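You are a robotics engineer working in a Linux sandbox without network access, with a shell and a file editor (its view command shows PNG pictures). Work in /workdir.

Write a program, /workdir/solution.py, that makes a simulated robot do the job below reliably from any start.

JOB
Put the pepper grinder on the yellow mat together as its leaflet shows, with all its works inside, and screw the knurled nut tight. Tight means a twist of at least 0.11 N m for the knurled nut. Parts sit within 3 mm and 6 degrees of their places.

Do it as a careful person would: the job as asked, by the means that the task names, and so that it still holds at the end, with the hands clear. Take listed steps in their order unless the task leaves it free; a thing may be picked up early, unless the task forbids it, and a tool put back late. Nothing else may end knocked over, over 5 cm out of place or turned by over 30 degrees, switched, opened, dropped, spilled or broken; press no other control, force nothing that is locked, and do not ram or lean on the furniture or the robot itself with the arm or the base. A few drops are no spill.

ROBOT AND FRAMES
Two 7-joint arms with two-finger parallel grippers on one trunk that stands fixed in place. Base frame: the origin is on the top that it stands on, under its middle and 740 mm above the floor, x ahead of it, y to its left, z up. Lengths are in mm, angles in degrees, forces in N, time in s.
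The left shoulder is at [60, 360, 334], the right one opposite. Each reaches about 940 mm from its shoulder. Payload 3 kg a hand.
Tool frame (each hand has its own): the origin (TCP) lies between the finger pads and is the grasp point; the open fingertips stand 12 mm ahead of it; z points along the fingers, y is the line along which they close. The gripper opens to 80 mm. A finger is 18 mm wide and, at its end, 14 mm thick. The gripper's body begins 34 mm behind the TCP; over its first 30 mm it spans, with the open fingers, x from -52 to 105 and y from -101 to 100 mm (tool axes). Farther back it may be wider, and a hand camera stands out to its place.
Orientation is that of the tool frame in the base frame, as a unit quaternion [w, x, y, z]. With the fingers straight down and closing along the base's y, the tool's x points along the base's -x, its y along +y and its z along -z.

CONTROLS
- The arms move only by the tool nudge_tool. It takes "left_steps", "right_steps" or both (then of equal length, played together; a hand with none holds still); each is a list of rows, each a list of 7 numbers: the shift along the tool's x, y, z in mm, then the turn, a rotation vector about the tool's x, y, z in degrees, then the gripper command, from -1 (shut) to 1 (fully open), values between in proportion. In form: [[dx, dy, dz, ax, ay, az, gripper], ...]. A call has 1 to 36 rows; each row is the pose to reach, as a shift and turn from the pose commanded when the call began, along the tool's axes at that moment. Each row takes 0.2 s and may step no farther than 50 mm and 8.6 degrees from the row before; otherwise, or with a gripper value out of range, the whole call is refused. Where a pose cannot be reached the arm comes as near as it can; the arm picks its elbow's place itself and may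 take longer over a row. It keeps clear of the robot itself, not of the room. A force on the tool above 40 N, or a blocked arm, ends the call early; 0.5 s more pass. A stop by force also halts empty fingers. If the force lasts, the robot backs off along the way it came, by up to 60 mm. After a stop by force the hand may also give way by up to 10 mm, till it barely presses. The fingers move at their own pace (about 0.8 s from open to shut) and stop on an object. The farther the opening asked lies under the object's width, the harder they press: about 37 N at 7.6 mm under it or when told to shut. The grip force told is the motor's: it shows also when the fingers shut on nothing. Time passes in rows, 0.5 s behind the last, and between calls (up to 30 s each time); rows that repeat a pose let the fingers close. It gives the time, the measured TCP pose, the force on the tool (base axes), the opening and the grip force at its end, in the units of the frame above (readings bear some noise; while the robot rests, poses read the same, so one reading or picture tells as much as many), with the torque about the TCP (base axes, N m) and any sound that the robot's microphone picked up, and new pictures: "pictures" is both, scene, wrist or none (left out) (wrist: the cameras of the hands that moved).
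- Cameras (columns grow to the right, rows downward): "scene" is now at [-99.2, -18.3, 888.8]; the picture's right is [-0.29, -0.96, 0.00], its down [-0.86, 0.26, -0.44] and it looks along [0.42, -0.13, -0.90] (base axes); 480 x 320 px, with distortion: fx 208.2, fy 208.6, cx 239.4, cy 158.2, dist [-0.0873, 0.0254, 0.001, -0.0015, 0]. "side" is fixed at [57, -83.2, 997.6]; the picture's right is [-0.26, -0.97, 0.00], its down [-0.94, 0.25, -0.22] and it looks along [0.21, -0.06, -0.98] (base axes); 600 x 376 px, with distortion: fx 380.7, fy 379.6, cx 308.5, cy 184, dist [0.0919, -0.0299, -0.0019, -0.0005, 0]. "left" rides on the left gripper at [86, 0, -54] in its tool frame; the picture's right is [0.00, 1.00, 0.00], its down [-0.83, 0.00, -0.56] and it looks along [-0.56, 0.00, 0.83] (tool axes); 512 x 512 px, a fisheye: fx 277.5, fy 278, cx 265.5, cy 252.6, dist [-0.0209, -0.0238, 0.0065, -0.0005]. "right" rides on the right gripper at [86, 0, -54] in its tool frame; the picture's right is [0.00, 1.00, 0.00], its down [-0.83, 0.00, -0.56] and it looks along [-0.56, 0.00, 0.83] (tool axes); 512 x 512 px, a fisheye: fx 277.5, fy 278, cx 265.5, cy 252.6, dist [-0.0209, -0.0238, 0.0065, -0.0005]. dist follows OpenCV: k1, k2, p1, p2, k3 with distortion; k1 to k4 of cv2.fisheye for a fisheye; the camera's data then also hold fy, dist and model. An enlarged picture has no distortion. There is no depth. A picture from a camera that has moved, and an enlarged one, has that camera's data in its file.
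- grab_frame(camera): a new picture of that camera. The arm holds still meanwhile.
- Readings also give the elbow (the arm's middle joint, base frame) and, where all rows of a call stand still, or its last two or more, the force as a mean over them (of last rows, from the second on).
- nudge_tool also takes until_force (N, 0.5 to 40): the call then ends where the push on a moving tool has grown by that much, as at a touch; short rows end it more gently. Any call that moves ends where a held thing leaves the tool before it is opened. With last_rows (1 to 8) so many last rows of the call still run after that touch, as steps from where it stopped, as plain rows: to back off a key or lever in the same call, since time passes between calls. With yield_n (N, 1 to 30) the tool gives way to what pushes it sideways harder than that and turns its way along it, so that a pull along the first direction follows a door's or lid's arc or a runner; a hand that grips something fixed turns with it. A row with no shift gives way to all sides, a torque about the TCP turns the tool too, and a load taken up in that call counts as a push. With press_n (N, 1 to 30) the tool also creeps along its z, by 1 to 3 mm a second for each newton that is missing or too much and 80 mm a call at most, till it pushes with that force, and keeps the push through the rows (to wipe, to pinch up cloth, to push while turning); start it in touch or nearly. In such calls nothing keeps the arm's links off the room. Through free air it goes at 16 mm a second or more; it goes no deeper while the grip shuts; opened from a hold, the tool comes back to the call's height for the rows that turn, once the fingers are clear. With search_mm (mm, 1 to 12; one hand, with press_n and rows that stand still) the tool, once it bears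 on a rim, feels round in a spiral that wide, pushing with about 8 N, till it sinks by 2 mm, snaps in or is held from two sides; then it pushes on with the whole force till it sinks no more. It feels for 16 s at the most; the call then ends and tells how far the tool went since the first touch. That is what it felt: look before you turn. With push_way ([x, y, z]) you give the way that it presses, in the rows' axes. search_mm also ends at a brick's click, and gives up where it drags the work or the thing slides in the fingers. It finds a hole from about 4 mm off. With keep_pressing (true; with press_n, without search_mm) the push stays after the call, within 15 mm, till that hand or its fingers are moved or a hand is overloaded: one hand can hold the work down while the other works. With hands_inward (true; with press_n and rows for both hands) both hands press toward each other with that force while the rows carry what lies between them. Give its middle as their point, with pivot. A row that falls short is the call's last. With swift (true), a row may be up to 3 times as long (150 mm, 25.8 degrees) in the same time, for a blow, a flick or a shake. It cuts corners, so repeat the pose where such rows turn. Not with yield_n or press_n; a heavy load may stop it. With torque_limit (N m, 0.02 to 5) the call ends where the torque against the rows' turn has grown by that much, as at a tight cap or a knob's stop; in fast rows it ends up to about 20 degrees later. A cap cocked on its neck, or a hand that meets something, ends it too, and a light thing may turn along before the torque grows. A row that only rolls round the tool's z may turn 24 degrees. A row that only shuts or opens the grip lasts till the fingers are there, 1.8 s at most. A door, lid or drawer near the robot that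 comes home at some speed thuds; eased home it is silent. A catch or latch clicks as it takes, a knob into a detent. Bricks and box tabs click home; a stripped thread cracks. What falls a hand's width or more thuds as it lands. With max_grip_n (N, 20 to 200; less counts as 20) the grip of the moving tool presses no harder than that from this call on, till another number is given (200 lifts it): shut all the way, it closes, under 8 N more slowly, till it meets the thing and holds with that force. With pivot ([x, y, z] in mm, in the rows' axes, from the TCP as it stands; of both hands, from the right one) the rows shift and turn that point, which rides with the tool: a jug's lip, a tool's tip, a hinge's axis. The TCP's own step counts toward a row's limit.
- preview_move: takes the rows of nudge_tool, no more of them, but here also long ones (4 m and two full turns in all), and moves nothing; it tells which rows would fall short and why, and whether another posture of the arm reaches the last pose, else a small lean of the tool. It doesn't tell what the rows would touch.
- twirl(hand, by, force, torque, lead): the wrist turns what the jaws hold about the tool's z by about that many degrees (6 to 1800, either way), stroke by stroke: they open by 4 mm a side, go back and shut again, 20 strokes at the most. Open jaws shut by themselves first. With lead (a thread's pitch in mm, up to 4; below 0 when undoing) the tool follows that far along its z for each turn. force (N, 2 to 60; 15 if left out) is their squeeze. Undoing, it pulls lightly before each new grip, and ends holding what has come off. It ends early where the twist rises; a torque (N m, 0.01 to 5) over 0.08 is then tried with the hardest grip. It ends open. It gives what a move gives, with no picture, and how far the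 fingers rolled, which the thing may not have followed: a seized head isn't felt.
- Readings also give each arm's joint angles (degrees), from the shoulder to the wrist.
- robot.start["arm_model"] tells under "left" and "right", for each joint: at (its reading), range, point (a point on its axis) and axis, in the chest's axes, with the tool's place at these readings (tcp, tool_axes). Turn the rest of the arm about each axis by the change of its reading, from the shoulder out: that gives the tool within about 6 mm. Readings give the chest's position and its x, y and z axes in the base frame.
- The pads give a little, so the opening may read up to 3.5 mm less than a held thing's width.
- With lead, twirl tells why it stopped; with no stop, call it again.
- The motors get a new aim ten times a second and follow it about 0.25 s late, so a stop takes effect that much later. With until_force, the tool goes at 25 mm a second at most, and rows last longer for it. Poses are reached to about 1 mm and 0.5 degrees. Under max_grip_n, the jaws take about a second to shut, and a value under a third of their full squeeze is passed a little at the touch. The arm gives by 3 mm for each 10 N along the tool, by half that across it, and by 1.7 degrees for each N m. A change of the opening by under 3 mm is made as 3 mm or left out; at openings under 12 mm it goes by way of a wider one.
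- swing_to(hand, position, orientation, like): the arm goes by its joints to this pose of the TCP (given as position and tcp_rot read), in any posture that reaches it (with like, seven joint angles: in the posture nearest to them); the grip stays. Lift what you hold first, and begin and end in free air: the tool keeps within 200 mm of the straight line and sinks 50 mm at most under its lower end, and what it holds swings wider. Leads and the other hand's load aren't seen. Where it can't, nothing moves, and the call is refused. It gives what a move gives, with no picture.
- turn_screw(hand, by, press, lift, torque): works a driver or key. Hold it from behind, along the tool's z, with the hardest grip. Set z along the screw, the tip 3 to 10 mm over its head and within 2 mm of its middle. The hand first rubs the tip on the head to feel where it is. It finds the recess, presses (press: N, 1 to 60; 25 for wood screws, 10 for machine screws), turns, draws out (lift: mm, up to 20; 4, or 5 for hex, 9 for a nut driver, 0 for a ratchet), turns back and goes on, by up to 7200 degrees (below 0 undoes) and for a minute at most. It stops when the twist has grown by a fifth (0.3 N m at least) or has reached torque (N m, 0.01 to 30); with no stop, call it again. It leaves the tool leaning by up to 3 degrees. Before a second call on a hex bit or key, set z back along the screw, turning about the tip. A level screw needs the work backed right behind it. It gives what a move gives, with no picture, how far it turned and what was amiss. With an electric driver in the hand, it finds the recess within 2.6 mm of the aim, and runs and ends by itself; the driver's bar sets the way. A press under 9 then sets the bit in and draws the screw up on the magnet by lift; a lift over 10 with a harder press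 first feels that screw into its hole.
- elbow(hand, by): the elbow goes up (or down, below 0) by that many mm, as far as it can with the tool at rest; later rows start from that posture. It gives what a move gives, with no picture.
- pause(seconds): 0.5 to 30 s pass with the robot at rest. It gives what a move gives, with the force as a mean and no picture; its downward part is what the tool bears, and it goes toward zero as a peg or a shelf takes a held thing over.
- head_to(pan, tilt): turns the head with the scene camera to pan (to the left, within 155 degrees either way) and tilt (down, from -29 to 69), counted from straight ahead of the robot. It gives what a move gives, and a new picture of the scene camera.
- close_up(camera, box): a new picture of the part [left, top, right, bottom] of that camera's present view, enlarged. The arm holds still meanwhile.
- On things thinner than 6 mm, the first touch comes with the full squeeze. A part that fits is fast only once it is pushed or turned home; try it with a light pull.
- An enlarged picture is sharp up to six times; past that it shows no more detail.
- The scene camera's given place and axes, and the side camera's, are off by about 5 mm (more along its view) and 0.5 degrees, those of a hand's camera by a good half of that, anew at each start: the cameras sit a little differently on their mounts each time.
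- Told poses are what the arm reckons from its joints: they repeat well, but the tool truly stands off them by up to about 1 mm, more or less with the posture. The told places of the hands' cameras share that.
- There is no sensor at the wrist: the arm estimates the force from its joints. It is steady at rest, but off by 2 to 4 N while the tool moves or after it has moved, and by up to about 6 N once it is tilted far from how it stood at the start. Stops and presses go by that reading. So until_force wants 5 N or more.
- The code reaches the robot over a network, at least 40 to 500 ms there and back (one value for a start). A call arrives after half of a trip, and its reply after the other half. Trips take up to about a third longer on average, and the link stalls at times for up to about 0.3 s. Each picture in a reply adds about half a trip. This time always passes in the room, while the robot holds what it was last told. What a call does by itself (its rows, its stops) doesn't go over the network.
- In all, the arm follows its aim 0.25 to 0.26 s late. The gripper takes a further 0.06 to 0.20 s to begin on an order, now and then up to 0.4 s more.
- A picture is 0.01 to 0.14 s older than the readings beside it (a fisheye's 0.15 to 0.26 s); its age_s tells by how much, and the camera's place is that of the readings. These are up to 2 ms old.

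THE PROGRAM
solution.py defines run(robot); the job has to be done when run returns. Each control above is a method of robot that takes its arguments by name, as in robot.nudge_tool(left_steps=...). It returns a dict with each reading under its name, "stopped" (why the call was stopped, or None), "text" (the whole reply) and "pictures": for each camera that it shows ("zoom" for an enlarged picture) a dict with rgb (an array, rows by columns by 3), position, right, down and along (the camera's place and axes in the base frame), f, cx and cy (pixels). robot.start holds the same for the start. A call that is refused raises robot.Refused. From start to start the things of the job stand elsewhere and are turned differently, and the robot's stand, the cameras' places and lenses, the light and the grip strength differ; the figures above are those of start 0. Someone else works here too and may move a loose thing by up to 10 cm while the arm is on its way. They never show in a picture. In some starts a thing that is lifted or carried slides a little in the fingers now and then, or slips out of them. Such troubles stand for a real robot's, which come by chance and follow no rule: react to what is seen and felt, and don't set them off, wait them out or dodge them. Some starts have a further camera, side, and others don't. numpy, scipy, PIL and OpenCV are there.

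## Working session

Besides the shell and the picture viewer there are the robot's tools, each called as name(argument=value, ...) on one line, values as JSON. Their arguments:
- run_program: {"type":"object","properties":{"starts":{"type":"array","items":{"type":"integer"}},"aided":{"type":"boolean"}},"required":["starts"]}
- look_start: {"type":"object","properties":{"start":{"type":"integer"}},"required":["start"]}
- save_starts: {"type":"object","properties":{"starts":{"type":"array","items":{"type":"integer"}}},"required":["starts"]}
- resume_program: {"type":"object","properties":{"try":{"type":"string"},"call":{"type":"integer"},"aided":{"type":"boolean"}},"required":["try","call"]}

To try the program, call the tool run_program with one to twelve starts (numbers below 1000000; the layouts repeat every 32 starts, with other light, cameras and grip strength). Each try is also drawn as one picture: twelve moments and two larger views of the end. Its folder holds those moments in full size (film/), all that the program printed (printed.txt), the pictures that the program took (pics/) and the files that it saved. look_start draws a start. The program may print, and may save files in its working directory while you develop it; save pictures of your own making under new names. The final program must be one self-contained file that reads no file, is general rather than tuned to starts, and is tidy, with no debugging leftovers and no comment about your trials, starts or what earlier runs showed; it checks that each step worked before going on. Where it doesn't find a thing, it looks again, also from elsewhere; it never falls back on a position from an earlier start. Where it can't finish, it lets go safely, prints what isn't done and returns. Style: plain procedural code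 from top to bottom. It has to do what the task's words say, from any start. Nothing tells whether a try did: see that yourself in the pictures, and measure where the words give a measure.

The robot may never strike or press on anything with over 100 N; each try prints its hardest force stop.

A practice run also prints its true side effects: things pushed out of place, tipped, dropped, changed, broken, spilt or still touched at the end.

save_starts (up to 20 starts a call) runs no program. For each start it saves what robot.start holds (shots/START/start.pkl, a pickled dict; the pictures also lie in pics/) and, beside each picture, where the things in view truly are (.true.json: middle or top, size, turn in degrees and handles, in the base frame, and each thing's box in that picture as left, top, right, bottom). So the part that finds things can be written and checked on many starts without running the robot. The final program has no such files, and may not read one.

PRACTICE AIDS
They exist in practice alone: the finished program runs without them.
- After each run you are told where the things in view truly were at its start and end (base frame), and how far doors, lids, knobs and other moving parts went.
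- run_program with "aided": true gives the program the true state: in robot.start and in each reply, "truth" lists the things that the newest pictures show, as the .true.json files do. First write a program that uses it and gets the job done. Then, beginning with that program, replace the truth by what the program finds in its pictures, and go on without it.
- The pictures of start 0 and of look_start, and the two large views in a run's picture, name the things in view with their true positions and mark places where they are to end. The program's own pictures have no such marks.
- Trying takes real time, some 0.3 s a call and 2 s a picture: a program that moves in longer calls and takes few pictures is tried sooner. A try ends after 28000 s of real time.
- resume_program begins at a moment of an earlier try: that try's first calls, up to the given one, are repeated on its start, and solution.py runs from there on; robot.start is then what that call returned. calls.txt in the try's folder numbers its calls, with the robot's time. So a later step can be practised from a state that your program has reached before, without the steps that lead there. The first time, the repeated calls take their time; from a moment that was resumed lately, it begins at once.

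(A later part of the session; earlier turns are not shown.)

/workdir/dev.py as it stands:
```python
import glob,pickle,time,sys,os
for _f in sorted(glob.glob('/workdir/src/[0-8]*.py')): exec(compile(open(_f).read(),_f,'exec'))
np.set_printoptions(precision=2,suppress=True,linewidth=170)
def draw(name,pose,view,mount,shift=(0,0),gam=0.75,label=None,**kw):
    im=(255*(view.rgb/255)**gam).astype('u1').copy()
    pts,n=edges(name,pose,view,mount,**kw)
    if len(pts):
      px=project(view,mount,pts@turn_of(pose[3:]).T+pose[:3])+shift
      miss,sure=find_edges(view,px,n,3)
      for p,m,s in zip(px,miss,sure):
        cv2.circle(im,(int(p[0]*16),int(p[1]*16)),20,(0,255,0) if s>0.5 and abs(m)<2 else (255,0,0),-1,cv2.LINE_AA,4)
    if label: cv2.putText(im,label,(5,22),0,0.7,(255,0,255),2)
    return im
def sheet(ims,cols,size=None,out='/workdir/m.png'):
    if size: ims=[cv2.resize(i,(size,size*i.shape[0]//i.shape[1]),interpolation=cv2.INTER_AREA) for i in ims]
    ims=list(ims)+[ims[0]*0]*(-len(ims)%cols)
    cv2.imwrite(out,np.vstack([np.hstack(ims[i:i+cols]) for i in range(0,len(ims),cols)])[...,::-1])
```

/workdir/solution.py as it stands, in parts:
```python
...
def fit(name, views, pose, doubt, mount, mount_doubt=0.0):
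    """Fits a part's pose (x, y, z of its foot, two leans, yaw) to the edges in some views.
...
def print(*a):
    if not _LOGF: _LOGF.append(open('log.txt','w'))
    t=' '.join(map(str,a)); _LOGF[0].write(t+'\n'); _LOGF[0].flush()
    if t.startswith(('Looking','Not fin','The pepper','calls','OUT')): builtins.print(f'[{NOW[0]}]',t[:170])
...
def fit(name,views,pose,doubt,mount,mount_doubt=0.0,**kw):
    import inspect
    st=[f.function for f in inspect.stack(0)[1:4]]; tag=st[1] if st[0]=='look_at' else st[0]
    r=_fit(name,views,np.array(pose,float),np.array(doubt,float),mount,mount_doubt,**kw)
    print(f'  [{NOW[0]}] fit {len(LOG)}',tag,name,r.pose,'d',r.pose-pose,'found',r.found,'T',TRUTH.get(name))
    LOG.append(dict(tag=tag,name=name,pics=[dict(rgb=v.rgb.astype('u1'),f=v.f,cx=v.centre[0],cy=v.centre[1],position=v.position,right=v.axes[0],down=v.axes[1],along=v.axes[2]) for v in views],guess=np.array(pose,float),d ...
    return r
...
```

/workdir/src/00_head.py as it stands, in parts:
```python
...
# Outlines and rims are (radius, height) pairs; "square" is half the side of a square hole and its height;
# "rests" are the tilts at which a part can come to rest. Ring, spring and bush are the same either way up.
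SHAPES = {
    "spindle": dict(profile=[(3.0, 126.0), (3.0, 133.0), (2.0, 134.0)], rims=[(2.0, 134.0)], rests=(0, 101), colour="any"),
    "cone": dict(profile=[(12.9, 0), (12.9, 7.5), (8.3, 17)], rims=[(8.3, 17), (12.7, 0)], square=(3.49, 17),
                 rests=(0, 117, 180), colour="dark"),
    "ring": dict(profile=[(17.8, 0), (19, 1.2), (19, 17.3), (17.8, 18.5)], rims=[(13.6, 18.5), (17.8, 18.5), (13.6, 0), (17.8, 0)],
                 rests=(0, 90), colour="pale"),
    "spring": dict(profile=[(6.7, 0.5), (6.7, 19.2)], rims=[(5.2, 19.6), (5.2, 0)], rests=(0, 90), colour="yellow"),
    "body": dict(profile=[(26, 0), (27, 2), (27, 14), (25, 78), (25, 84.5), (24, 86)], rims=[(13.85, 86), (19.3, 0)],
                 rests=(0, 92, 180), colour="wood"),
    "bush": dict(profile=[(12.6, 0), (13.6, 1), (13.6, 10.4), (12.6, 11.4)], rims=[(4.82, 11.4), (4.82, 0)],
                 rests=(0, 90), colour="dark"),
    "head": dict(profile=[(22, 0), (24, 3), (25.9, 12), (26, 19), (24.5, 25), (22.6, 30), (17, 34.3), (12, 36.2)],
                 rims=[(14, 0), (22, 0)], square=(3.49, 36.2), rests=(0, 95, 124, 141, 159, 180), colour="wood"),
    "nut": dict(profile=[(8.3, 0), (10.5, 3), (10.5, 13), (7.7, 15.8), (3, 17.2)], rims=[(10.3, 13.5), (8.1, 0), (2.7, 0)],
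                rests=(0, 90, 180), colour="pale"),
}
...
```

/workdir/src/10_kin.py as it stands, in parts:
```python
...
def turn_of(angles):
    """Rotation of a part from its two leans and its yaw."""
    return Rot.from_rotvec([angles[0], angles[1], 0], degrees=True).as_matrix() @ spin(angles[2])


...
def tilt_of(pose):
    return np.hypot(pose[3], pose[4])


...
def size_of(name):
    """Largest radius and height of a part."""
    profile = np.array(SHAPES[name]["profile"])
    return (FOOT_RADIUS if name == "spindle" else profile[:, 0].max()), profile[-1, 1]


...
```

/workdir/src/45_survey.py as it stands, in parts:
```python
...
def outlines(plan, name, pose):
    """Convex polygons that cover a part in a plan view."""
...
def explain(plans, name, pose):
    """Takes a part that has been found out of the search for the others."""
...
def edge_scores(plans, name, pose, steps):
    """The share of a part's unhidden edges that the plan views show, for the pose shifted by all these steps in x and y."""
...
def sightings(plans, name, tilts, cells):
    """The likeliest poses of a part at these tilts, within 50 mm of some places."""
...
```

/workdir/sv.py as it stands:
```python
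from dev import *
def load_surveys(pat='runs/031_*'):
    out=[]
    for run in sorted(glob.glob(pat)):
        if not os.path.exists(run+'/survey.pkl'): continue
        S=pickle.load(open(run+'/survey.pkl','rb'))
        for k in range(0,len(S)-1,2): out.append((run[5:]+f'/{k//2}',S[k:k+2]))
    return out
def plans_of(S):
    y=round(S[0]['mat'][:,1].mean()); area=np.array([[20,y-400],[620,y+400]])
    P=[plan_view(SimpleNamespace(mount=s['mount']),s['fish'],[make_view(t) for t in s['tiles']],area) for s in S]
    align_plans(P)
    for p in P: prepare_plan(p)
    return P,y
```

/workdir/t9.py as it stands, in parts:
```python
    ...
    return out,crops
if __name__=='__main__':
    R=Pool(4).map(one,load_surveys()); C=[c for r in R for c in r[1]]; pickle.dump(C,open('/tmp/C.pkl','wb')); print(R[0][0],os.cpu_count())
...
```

View /workdir/m.png

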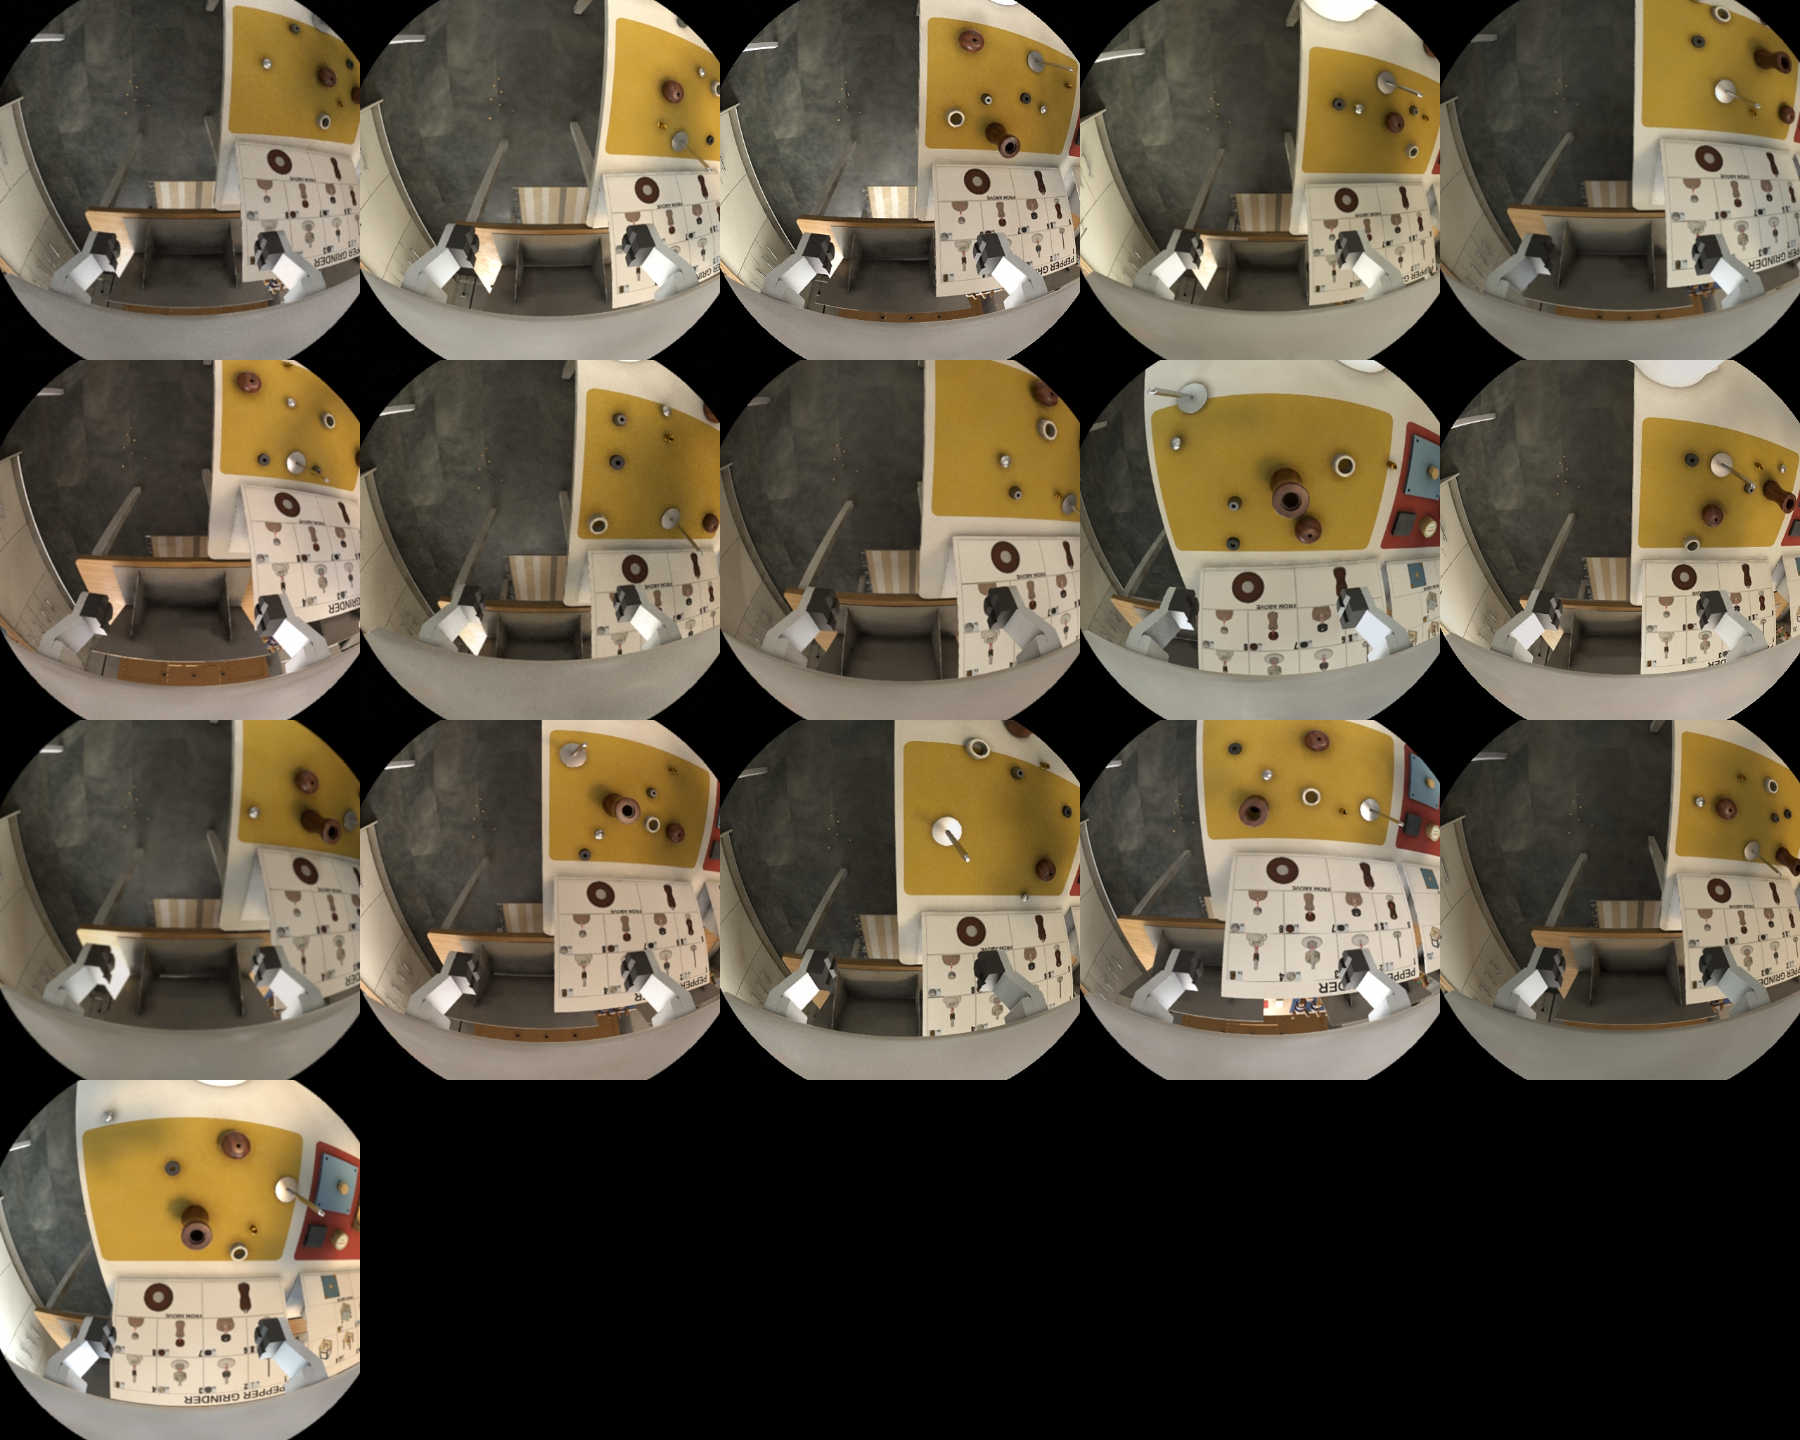

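```bash
cd /workdir; python3 - <<'E'
import re
s=open('src/00_head.py').read()
s=s.replace('''# "rests" are the tilts at which a part can come to rest. Ring, spring and bush are the same either way up.''','''# "rests" are the tilts at which a part can come to rest (ring, spring and bush are the same either way up);
# "colour" is brightness, redness and blueness, as logarithms of their ratios to those of the yellow mat.''')
s=s.replace('rests=(0, 101), colour="any")','rests=(0, 101), colour=(0.05, -0.13, 0.45))')
s=s.replace('rests=(0, 117, 180), colour="dark")','rests=(0, 117, 180), colour=(-0.5, -0.15, 0.6))')
s=s.replace('rests=(0, 90), colour="pale")','rests=(0, 90), colour=(-0.05, -0.1, 0.6))')
s=s.replace('colour="yellow"','colour=(-0.5, 0.14, -0.3)')
s=s.replace('rests=(0, 92, 180), colour="wood"','rests=(0, 92, 180), colour=(-0.85, 0.15, 0.5)')
s=s.replace('rests=(0, 90), colour="dark"','rests=(0, 90), colour=(-0.85, -0.2, 0.75)')
s=s.replace('159, 180), colour="wood"','159, 180), colour=(-0.8, 0.17, 0.5)')
s=s.replace('rests=(0, 90, 180), colour="pale"','rests=(0, 90, 180), colour=(0.05, -0.2, 0.75)')
open('src/00_head.py','w').write(s)
E
cat >> src/45_survey.py <<'E'
def colour_misfit(plans, name, pose):
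    """How far the colour within a part's outline is from what it should be; 0 within the usual spread."""
    ratios = []
    for plan in plans:
        inside = cv2.fillConvexPoly(np.zeros_like(plan.unexplained), np.round(outlines(plan, name, pose)[0] / 2).astype(np.int32), 1)
        ratios.append((plan.rgb[::2, ::2][cv2.erode(inside, np.ones((3, 3))) & plan.unexplained > 0] + 10) / (plan.mat_colour + 10))
    red, green, blue = np.log(np.median(np.vstack(ratios + [np.ones(3)]), axis=0))
    off = np.abs(np.array([green, red - green, blue - green]) - SHAPES[name]["colour"])
    return np.maximum(off / [0.35, 0.12, 0.4] - 1, 0).sum()


def weigh(plans, name, pose):
    """Fits a sighting to the plan views, and gives it a merit that is near 1 where edges and colour bear it out."""
    seen = fit(name, plans, pose, [2, 2, 0.1, 0.01, 0.01, 5], np.zeros(6), keyed=False, slack=1.0)
    shown = edge_scores(plans, name, seen.pose, np.zeros(1))[0, 0]
    seen.name, seen.merit = name, (2 * shown + seen.found.mean() + seen.found.max()) / 4 - 0.2 * colour_misfit(plans, name, seen.pose)
    return seen


def middle_of(name, pose):
    return pose[:3] + turn_of(pose[3:])[:, 2] * size_of(name)[1] / 2


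def find_parts(plans, names, cells):
    """Poses of as many of these parts as the plan views show: first those that stand clear, then toppled and hidden ones."""
    found = {}
    for thorough, least in ((False, 0.72), (False, 0.65), (True, 0.55)):
        sighted = []
        for name in (name for name in names if name not in found):
            tilts = [tilt for tilt in SHAPES[name]["rests"] if thorough or tilt % 180 == 0]
            sighted += [weigh(plans, name, pose) for pose in sightings(plans, name, tilts, cells)]
        for seen in sorted(sighted, key=lambda seen: -seen.merit):
            if seen.name not in found and seen.merit > least and weigh(plans, seen.name, seen.pose).merit > least:
                rivals = sightings(plans, seen.name, SHAPES[seen.name]["rests"], [middle_of(seen.name, seen.pose)[:2]])
                best = max([seen] + [weigh(plans, seen.name, pose) for pose in rivals], key=lambda seen: seen.merit)
                print('DBG found', seen.name, thorough, best.pose, round(best.merit, 2), [(round(tilt_of(s.pose)), round(s.merit, 2)) for s in sorted(sighted, key=lambda s: -s.merit) if s.name == seen.name][:4])
                found[seen.name] = best.pose
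                explain(plans, seen.name, best.pose)
    return found


E
cat > t11.py <<'E'
from sv import *
from multiprocessing import Pool
import io,contextlib
cv2.setNumThreads(1)
def one(a):
    tag,S=a; t0=time.time(); P,y=plans_of(S); buf=io.StringIO()
    for p in P: p.mat_colour=np.median(p.rgb[400:900:8,450:1150:8].reshape(-1,3),0)
    cells=[np.array([x,y+d],float) for x in range(130,540,100) for d in range(-200,301,100)]
    with contextlib.redirect_stdout(buf): F=find_parts(P,list(SHAPES),cells)
    im=(255*np.clip(P[1].rgb/255,0,1)**0.7).astype('u1').copy()
    for n,pose in F.items():
        for o in outlines(P[1],n,pose): cv2.polylines(im,[o.round().astype('i4')],True,(0,255,0),2)
        cv2.putText(im,f'{n} {tilt_of(pose):.0f}',tuple(map(int,outlines(P[1],n,pose)[0].max(0))),0,1.1,(255,0,255),3)
    cv2.putText(im,tag,(260,160),0,1.5,(255,0,0),3)
    T=S[1]['truth']
    bad=[(n,T[n]['centre'],T[n]['tilt']) for n in SHAPES if n not in F or np.linalg.norm((middle_of(n,F[n])-T[n]['centre'])[:2])>7 or abs(tilt_of(F[n])-T[n]['tilt'])>20]
    return f'{tag} {time.time()-t0:.0f}s BAD {bad}\n'+buf.getvalue(),im[100:1150,250:1450]
if __name__=='__main__':
    R=Pool(2).map(one,load_surveys(),1)
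    open('/tmp/t11.txt','w').write(''.join(r[0] for r in R))
    for r in R: print(r[0].split('\n')[0])
    sheet([r[1] for r in R if not r[0].split('\n')[0].endswith('[]')][:9] or [R[0][1]],3,660)
E
OMP_NUM_THREADS=1 timeout 570 python3 t11.py
```

```text
031_start1/0 9s BAD []
031_start1/1 17s BAD [('bush', [438.0, -168.0, 6.0], 180)]
031_start1/2 19s BAD [('bush', [438.0, -168.0, 6.0], 180)]
031_start13/0 10s BAD []
031_start13/1 22s BAD []
031_start13/2 76s BAD [('head', [681.0, -1979.0, -722.0], 180)]
031_start15/0 11s BAD []
031_start15/1 38s BAD []
031_start15/2 45s BAD [('spindle', [419.0, -492.0, -725.0], 101), ('spring', [415.0, -277.0, 10.0], 0), ('head', [406.0, -380.0, 19.0], 178)]
031_start4/0 11s BAD []
031_start4/1 11s BAD []
031_start4/2 37s BAD [('spindle', [401.0, -229.0, 67.0], 0), ('cone', [404.0, -106.0, 11.0], 117), ('ring', [222.0, -253.0, 9.0], 0), ('spring', [439.0, -149.0, 10.0], 0), ('head', [459.0, -286.0, 25.0], 124)]
031_start7/0 12s BAD []
031_start7/1 35s BAD []
031_start7/2 44s BAD []
031_start8/0 12s BAD []
031_start8/1 25s BAD [('nut', [325.0, -641.0, 9.0], 180)]
031_start8/2 49s BAD [('spindle', [195.0, -631.0, 67.0], 0), ('ring', [314.0, -384.0, 9.0], 0), ('head', [495.0, -426.0, 22.0], 159), ('nut', [325.0, -641.0, 9.0], 180)]
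```

```bash
cd /workdir; grep -v "^031" /tmp/t11.txt | awk '{print}' | python3 -c "
import sys,re
for l in sys.stdin:
    m=re.match(r'DBG found (\w+) (\w+) \[(.*?)\] ([\d.]+) (.*)',l)
    alt=re.findall(r'\((\d+), (?:np.float64\()?([-\d.]+)',m[5])
    if float(m[4])<0.8 or m[2]=='True' or (len(alt)>1 and float(m[4])-float(alt[1][1])<0.1): print(m[1],m[2],m[3].split(),m[4],alt)
"
```

```text
spring False ['419.16', '-290.77', '-0.21', '-0.', '-0.', '-0.03'] 0.77 [('0', '0.77'), ('0', '0.43'), ('0', '0.11'), ('0', '-0.09')]
spindle False ['453.42', '-218.27', '0.29', '-0.', '0.', '0.06'] 0.67 [('0', '0.67'), ('0', '0.29'), ('0', '0.27'), ('0', '0.26')]
body True ['403.02', '-269.94', '28.22', '-90.29', '17.63', '78.95'] 0.91 [('92', '0.9'), ('92', '0.59'), ('92', '0.57'), ('92', '0.54')]
spindle False ['453.55', '-218.41', '0.29', '-0.', '0.', '-0.01'] 0.66 [('0', '0.66'), ('0', '0.27'), ('0', '0.27'), ('0', '0.26')]
body True ['401.75', '-269.75', '28.22', '-89.99', '19.13', '78.'] 0.89 [('92', '0.89'), ('92', '0.62'), ('92', '0.56'), ('92', '0.53')]
spring True ['301.76', '45.6', '7.', '-65.93', '61.27', '47.1'] 0.79 [('90', '0.78'), ('0', '0.61'), ('90', '0.58'), ('90', '0.49')]
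cone False ['132.73', '-478.53', '0.3', '-0.', '0.', '0.03'] 0.88 [('0', '0.88'), ('180', '0.86'), ('180', '0.79'), ('180', '0.78')]
cone False ['132.5', '-481.36', '0.3', '-0.', '-0.', '0.02'] 0.88 [('0', '0.88'), ('180', '0.78'), ('0', '0.73'), ('180', '0.71')]
bush True ['299.73', '-559.82', '13.89', '-80.01', '41.2', '62.75'] 0.97 [('90', '0.97'), ('0', '0.5'), ('90', '0.4'), ('90', '0.2')]
body True ['426.52', '-451.33', '28.23', '91.89', '-4.51', '-92.81'] 0.97 [('92', '0.97'), ('92', '0.65'), ('92', '0.59'), ('92', '0.49')]
cone False ['132.61', '-481.96', '0.3', '-0.', '-0.', '-0.01'] 0.87 [('0', '0.87'), ('180', '0.78'), ('0', '0.73'), ('180', '0.67')]
body True ['426.62', '-451.45', '28.23', '91.88', '-4.63', '-92.89'] 0.98 [('92', '0.98'), ('92', '0.68'), ('92', '0.61'), ('92', '0.47')]
bush True ['253.53', '-563.02', '13.9', '-85.09', '29.33', '70.98'] 0.96 [('90', '0.96'), ('0', '0.56'), ('90', '0.4'), ('90', '0.27')]
ring True ['444.33', '-417.33', '19.31', '-86.97', '-23.18', '104.92'] 0.9 [('90', '0.9'), ('0', '0.48'), ('90', '0.43'), ('90', '0.36')]
spindle True ['348.23', '-259.44', '28.62', '-28.4', '96.92', '16.33'] 0.66 [('101', '0.65'), ('101', '0.51'), ('101', '0.47'), ('101', '0.41')]
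head True ['573.11', '-450.09', '35.81', '10.51', '-123.55', '-175.14'] 0.58 [('95', '0.59'), ('124', '0.55'), ('0', '0.55'), ('95', '0.39')]
cone False ['82.45', '-478.68', '0.3', '0.', '-0.', '0.04'] 0.93 [('0', '0.92'), ('180', '0.88'), ('180', '0.85'), ('0', '0.78')]
nut False ['182.39', '-555.35', '0.3', '-0.', '0.', '-0.06'] 0.71 [('0', '0.71'), ('180', '0.5'), ('0', '0.44'), ('0', '0.15')]
cone False ['82.27', '-478.68', '0.29', '0.', '-0.', '0.01'] 0.93 [('0', '0.93'), ('180', '0.87'), ('180', '0.82'), ('0', '0.82')]
nut False ['182.3', '-555.12', '0.3', '0.', '-0.', '0.06'] 0.75 [('0', '0.74'), ('180', '0.55'), ('0', '0.51'), ('180', '0.48')]
spindle True ['314.82', '-553.1', '28.62', '3.08', '100.95', '-1.75'] 0.84 [('101', '0.84'), ('101', '0.54'), ('101', '0.47'), ('101', '0.37')]
head False ['408.48', '-379.05', '0.31', '-0.', '-0.', '-0.46'] 0.94 [('180', '0.94'), ('0', '0.93'), ('0', '0.51'), ('0', '0.4')]
cone False ['82.17', '-478.72', '0.3', '-0.', '-0.', '-0.02'] 0.93 [('0', '0.93'), ('180', '0.87'), ('180', '0.83'), ('0', '0.75')]
body True ['476.92', '-565.03', '28.24', '-79.28', '-46.67', '120.49'] 0.96 [('92', '0.96'), ('92', '0.7'), ('92', '0.57'), ('92', '0.52')]
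cone False ['185.94', '-126.11', '0.29', '0.', '-0.', '0.01'] 0.91 [('180', '0.93'), ('0', '0.91'), ('180', '0.82'), ('0', '0.75')]
head False ['446.81', '-272.19', '0.31', '0.', '0.', '0.24'] 0.97 [('0', '0.97'), ('180', '0.97'), ('0', '0.63'), ('0', '0.54')]
nut False ['190.68', '-312.91', '0.3', '0.', '0.', '0.03'] 0.78 [('0', '0.77'), ('180', '0.54'), ('0', '0.31'), ('180', '0.27')]
spindle True ['370.5', '-244.36', '28.62', '-19.86', '99.03', '11.34'] 0.67 [('101', '0.66'), ('101', '0.55'), ('101', '0.45'), ('101', '0.43')]
spindle True ['406.01', '-302.3', '28.62', '91.43', '42.92', '-64.85'] 0.84 [('101', '0.78'), ('101', '0.5'), ('101', '0.5'), ('101', '0.41')]
cone False ['444.99', '-256.5', '0.3', '-0.', '0.', '0.05'] 0.93 [('0', '0.93'), ('180', '0.87'), ('180', '0.79'), ('0', '0.72')]
body True ['234.88', '-132.54', '28.23', '-9.95', '91.46', '6.21'] 0.99 [('92', '0.97'), ('92', '0.82'), ('92', '0.63'), ('92', '0.5')]
spindle True ['405.46', '-300.42', '28.63', '91.46', '42.86', '-64.89'] 0.78 [('101', '0.77'), ('101', '0.54'), ('101', '0.52'), ('101', '0.51')]
cone False ['390.12', '-569.19', '0.3', '-0.', '0.', '0.04'] 0.98 [('0', '0.98'), ('180', '0.89'), ('0', '0.81'), ('180', '0.77')]
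nut False ['325.96', '-640.77', '0.3', '-0.', '0.', '-0.09'] 0.93 [('0', '0.93'), ('180', '0.91'), ('180', '0.54'), ('0', '0.49')]
body True ['508.13', '-285.94', '28.23', '81.54', '-42.6', '-117.58'] 0.95 [('92', '0.95'), ('92', '0.67'), ('92', '0.58'), ('92', '0.36')]
spring True ['530.37', '-511.44', '7.', '-89.98', '-1.93', '91.23'] 0.86 [('90', '0.86'), ('0', '0.54'), ('90', '0.54'), ('90', '0.53')]
nut False ['325.93', '-641.15', '0.3', '-0.', '0.', '-0.01'] 0.96 [('0', '0.96'), ('180', '0.93'), ('180', '0.66'), ('0', '0.61')]
head False ['502.32', '-421.01', '36.5', '-10.47', '-179.7', '-7.04'] 0.91 [('180', '0.91'), ('0', '0.88'), ('0', '0.57'), ('0', '0.43')]
cone False ['390.51', '-572.82', '0.3', '-0.', '0.', '0.05'] 0.79 [('180', '0.88'), ('180', '0.83'), ('0', '0.79'), ('0', '0.78')]
body True ['508.09', '-285.98', '28.23', '81.55', '-42.59', '-117.58'] 0.96 [('92', '0.96'), ('92', '0.67'), ('92', '0.57'), ('92', '0.5')]
spring True ['530.39', '-511.57', '7.', '-89.98', '-1.96', '91.25'] 0.85 [('90', '0.85'), ('0', '0.58'), ('90', '0.53'), ('90', '0.52')]
spindle True ['331.23', '-599.43', '28.62', '-60.61', '80.79', '36.88'] 0.79 [('101', '0.79'), ('101', '0.52'), ('101', '0.5'), ('101', '0.42')]
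```

View /workdir/m.png

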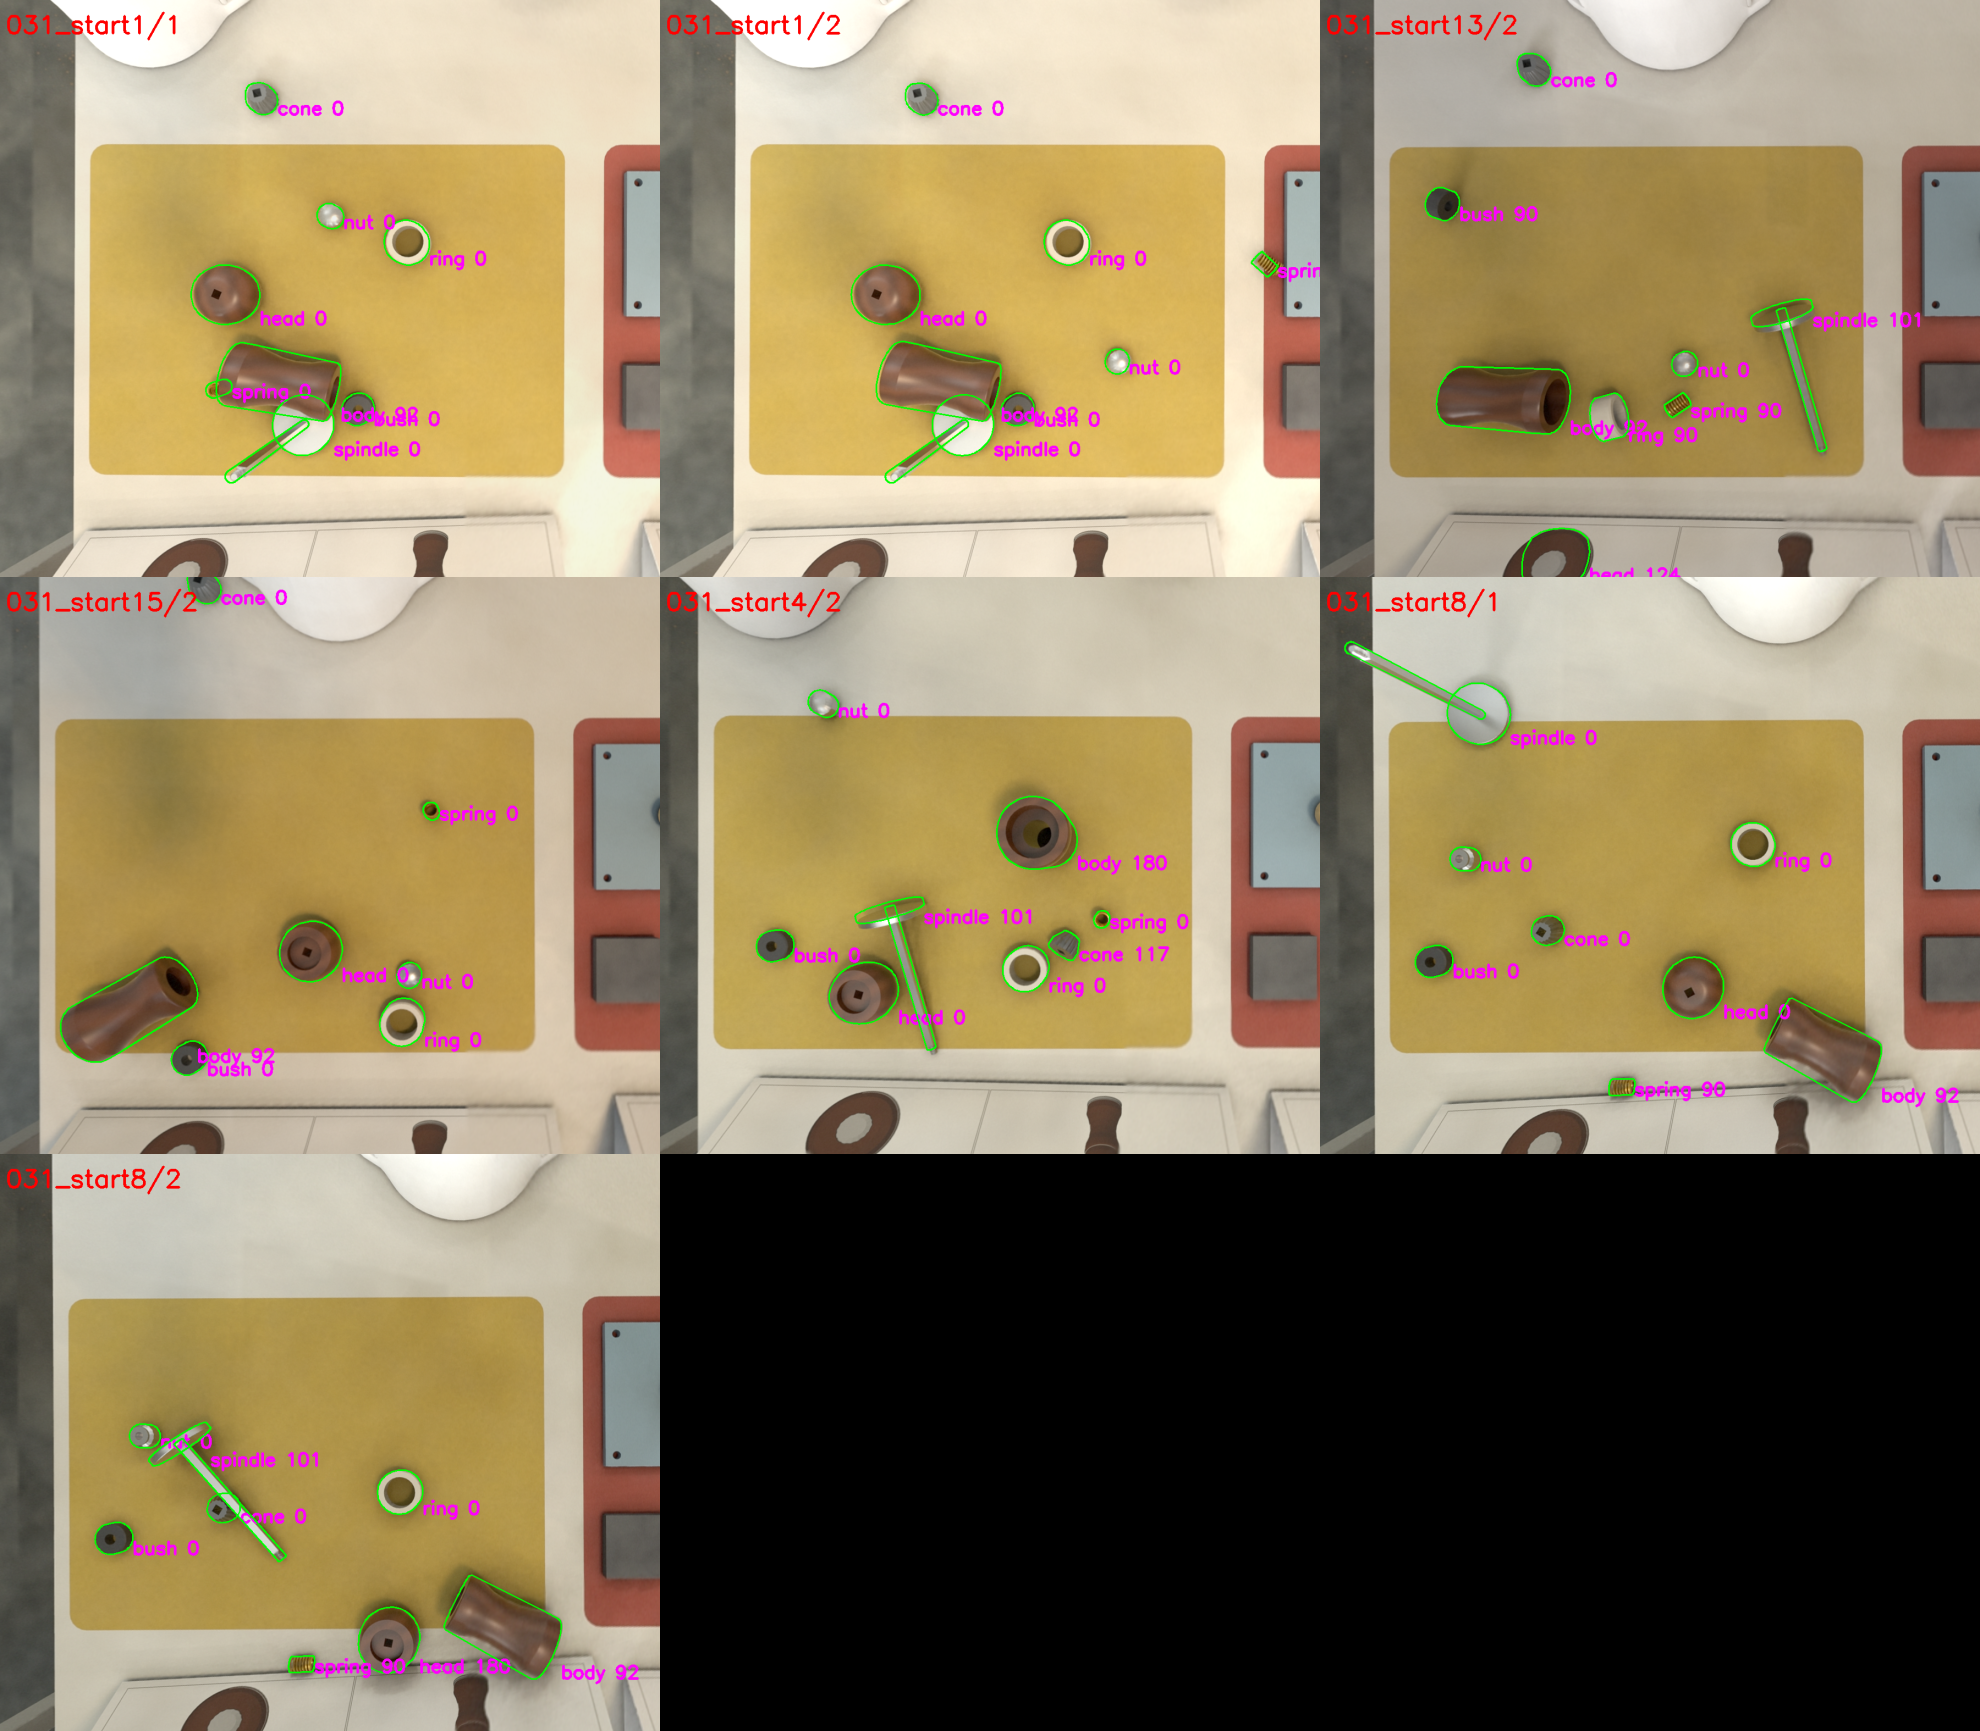

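```bash
cd /workdir; cat > t12.py <<'E'
from sv import *
from multiprocessing import Pool
cv2.setNumThreads(1)
FIX={('031_start4/2','head'):((447,-272),178),('031_start4/2','cone'):((425,-127),117),('031_start8/2','head'):((502,-421),165)}
def one(a):
    tag,S=a; P,y=plans_of(S); out=[]
    for p in P: p.mat_colour=np.median(p.rgb[400:900:8,450:1150:8].reshape(-1,3),0)
    for n in ('head','nut','cone','body'):
        t=S[1]['truth'][n]; c,tilt=FIX.get((tag,n),(t['centre'],t['tilt']))
        if t['centre'][2]<0: continue
        row=[]
        for r in SHAPES[n]['rests']:
            W=[weigh(P,n,p) for p in sightings(P,n,[r],[np.array(c[:2],float)])[:3]]
            W=[w for w in W if np.linalg.norm(middle_of(n,w.pose)[:2]-c[:2])<15]
            row.append(max([w.merit for w in W]+[0]))
        out.append((n,tilt,tag[4:],np.array(row)))
    return out
if __name__=='__main__':
    R=sorted([o for r in Pool(2).map(one,load_surveys(),1) for o in r],key=lambda o:o[:2])
    for o in R: print(*o)
E
OMP_NUM_THREADS=1 timeout 570 python3 t12.py
```

```text
body 0 start1/0 [0.89 0.4  0.43]
body 0 start13/0 [0.96 0.   0.52]
body 0 start15/0 [0.9  0.   0.55]
body 0 start15/1 [0.92 0.   0.55]
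body 0 start4/0 [0.97 0.   0.45]
body 0 start7/0 [0.98 0.34 0.45]
body 0 start7/1 [0.98 0.36 0.45]
body 0 start8/0 [0.88 0.   0.38]
body 92 start1/1 [0.   0.88 0.  ]
body 92 start1/2 [0.27 0.88 0.  ]
body 92 start13/1 [0.   0.97 0.  ]
body 92 start13/2 [0.   0.98 0.  ]
body 92 start15/2 [0.   0.95 0.  ]
body 92 start7/2 [0.   0.98 0.  ]
body 92 start8/1 [0.34 0.95 0.  ]
body 92 start8/2 [0.34 0.96 0.  ]
body 180 start4/1 [0.56 0.   0.99]
body 180 start4/2 [0.56 0.   0.99]
cone 0 start1/0 [0.93 0.71 0.64]
cone 0 start1/1 [0.92 0.71 0.68]
cone 0 start1/2 [0.92 0.69 0.65]
cone 0 start13/0 [0.88 0.84 0.79]
cone 0 start13/1 [0.88 0.82 0.72]
cone 0 start13/2 [0.87 0.83 0.78]
cone 0 start15/0 [0.92 0.8  0.64]
cone 0 start15/1 [0.93 0.72 0.65]
cone 0 start15/2 [0.93 0.81 0.66]
cone 0 start4/0 [0.9  0.72 0.66]
cone 0 start7/0 [0.94 0.75 0.69]
cone 0 start7/1 [0.92 0.72 0.61]
cone 0 start7/2 [0.93 0.71 0.63]
cone 0 start8/0 [0.97 0.67 0.67]
cone 0 start8/1 [0.98 0.7  0.66]
cone 0 start8/2 [0.79 0.62 0.59]
cone 117 start4/1 [0.66 0.86 0.71]
cone 117 start4/2 [0.   0.76 0.85]
head 0 start1/0 [0.92 0.48 0.48 0.46 0.51 0.48]
head 0 start1/1 [0.95 0.53 0.47 0.46 0.51 0.5 ]
head 0 start1/2 [0.92 0.47 0.5  0.46 0.51 0.5 ]
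head 0 start13/0 [0.94 0.49 0.48 0.52 0.58 0.61]
head 0 start13/1 [0.96 0.45 0.48 0.46 0.54 0.57]
head 0 start15/0 [0.99 0.55 0.56 0.56 0.6  0.64]
head 0 start15/1 [0.98 0.54 0.55 0.53 0.59 0.62]
head 0 start4/0 [0.92 0.61 0.54 0.55 0.64 0.68]
head 0 start4/1 [0.93 0.63 0.55 0.55 0.63 0.67]
head 0 start7/0 [0.95 0.51 0.57 0.48 0.58 0.56]
head 0 start7/1 [0.95 0.52 0.55 0.46 0.56 0.55]
head 0 start7/2 [0.94 0.5  0.54 0.49 0.5  0.57]
head 0 start8/0 [0.93 0.49 0.5  0.48 0.49 0.58]
head 0 start8/1 [0.97 0.5  0.45 0.48 0.52 0.6 ]
head 165 start8/2 [0.87 0.62 0.59 0.62 0.69 0.91]
head 178 start15/2 [0.93 0.65 0.59 0.71 0.75 0.94]
head 178 start4/2 [0.97 0.65 0.61 0.67 0.73 0.97]
nut 0 start1/0 [0.9  0.78 0.64]
nut 0 start1/1 [0.91 0.8  0.64]
nut 0 start1/2 [0.97 0.72 0.69]
nut 0 start13/0 [0.95 0.8  0.74]
nut 0 start13/1 [0.89 0.8  0.75]
nut 0 start13/2 [0.9  0.78 0.78]
nut 0 start15/0 [0.71 0.6  0.47]
nut 0 start15/1 [0.75 0.61 0.5 ]
nut 0 start15/2 [0.94 0.79 0.78]
nut 0 start4/0 [0.8  0.66 0.64]
nut 0 start4/1 [0.8  0.65 0.66]
nut 0 start4/2 [0.78 0.67 0.62]
nut 0 start7/0 [0.97 0.85 0.73]
nut 0 start8/0 [0.91 0.78 0.68]
nut 90 start7/1 [0.74 0.87 0.67]
nut 90 start7/2 [0.74 0.85 0.67]
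nut 180 start8/1 [0.93 0.77 0.91]
nut 180 start8/2 [0.96 0.81 0.93]
```

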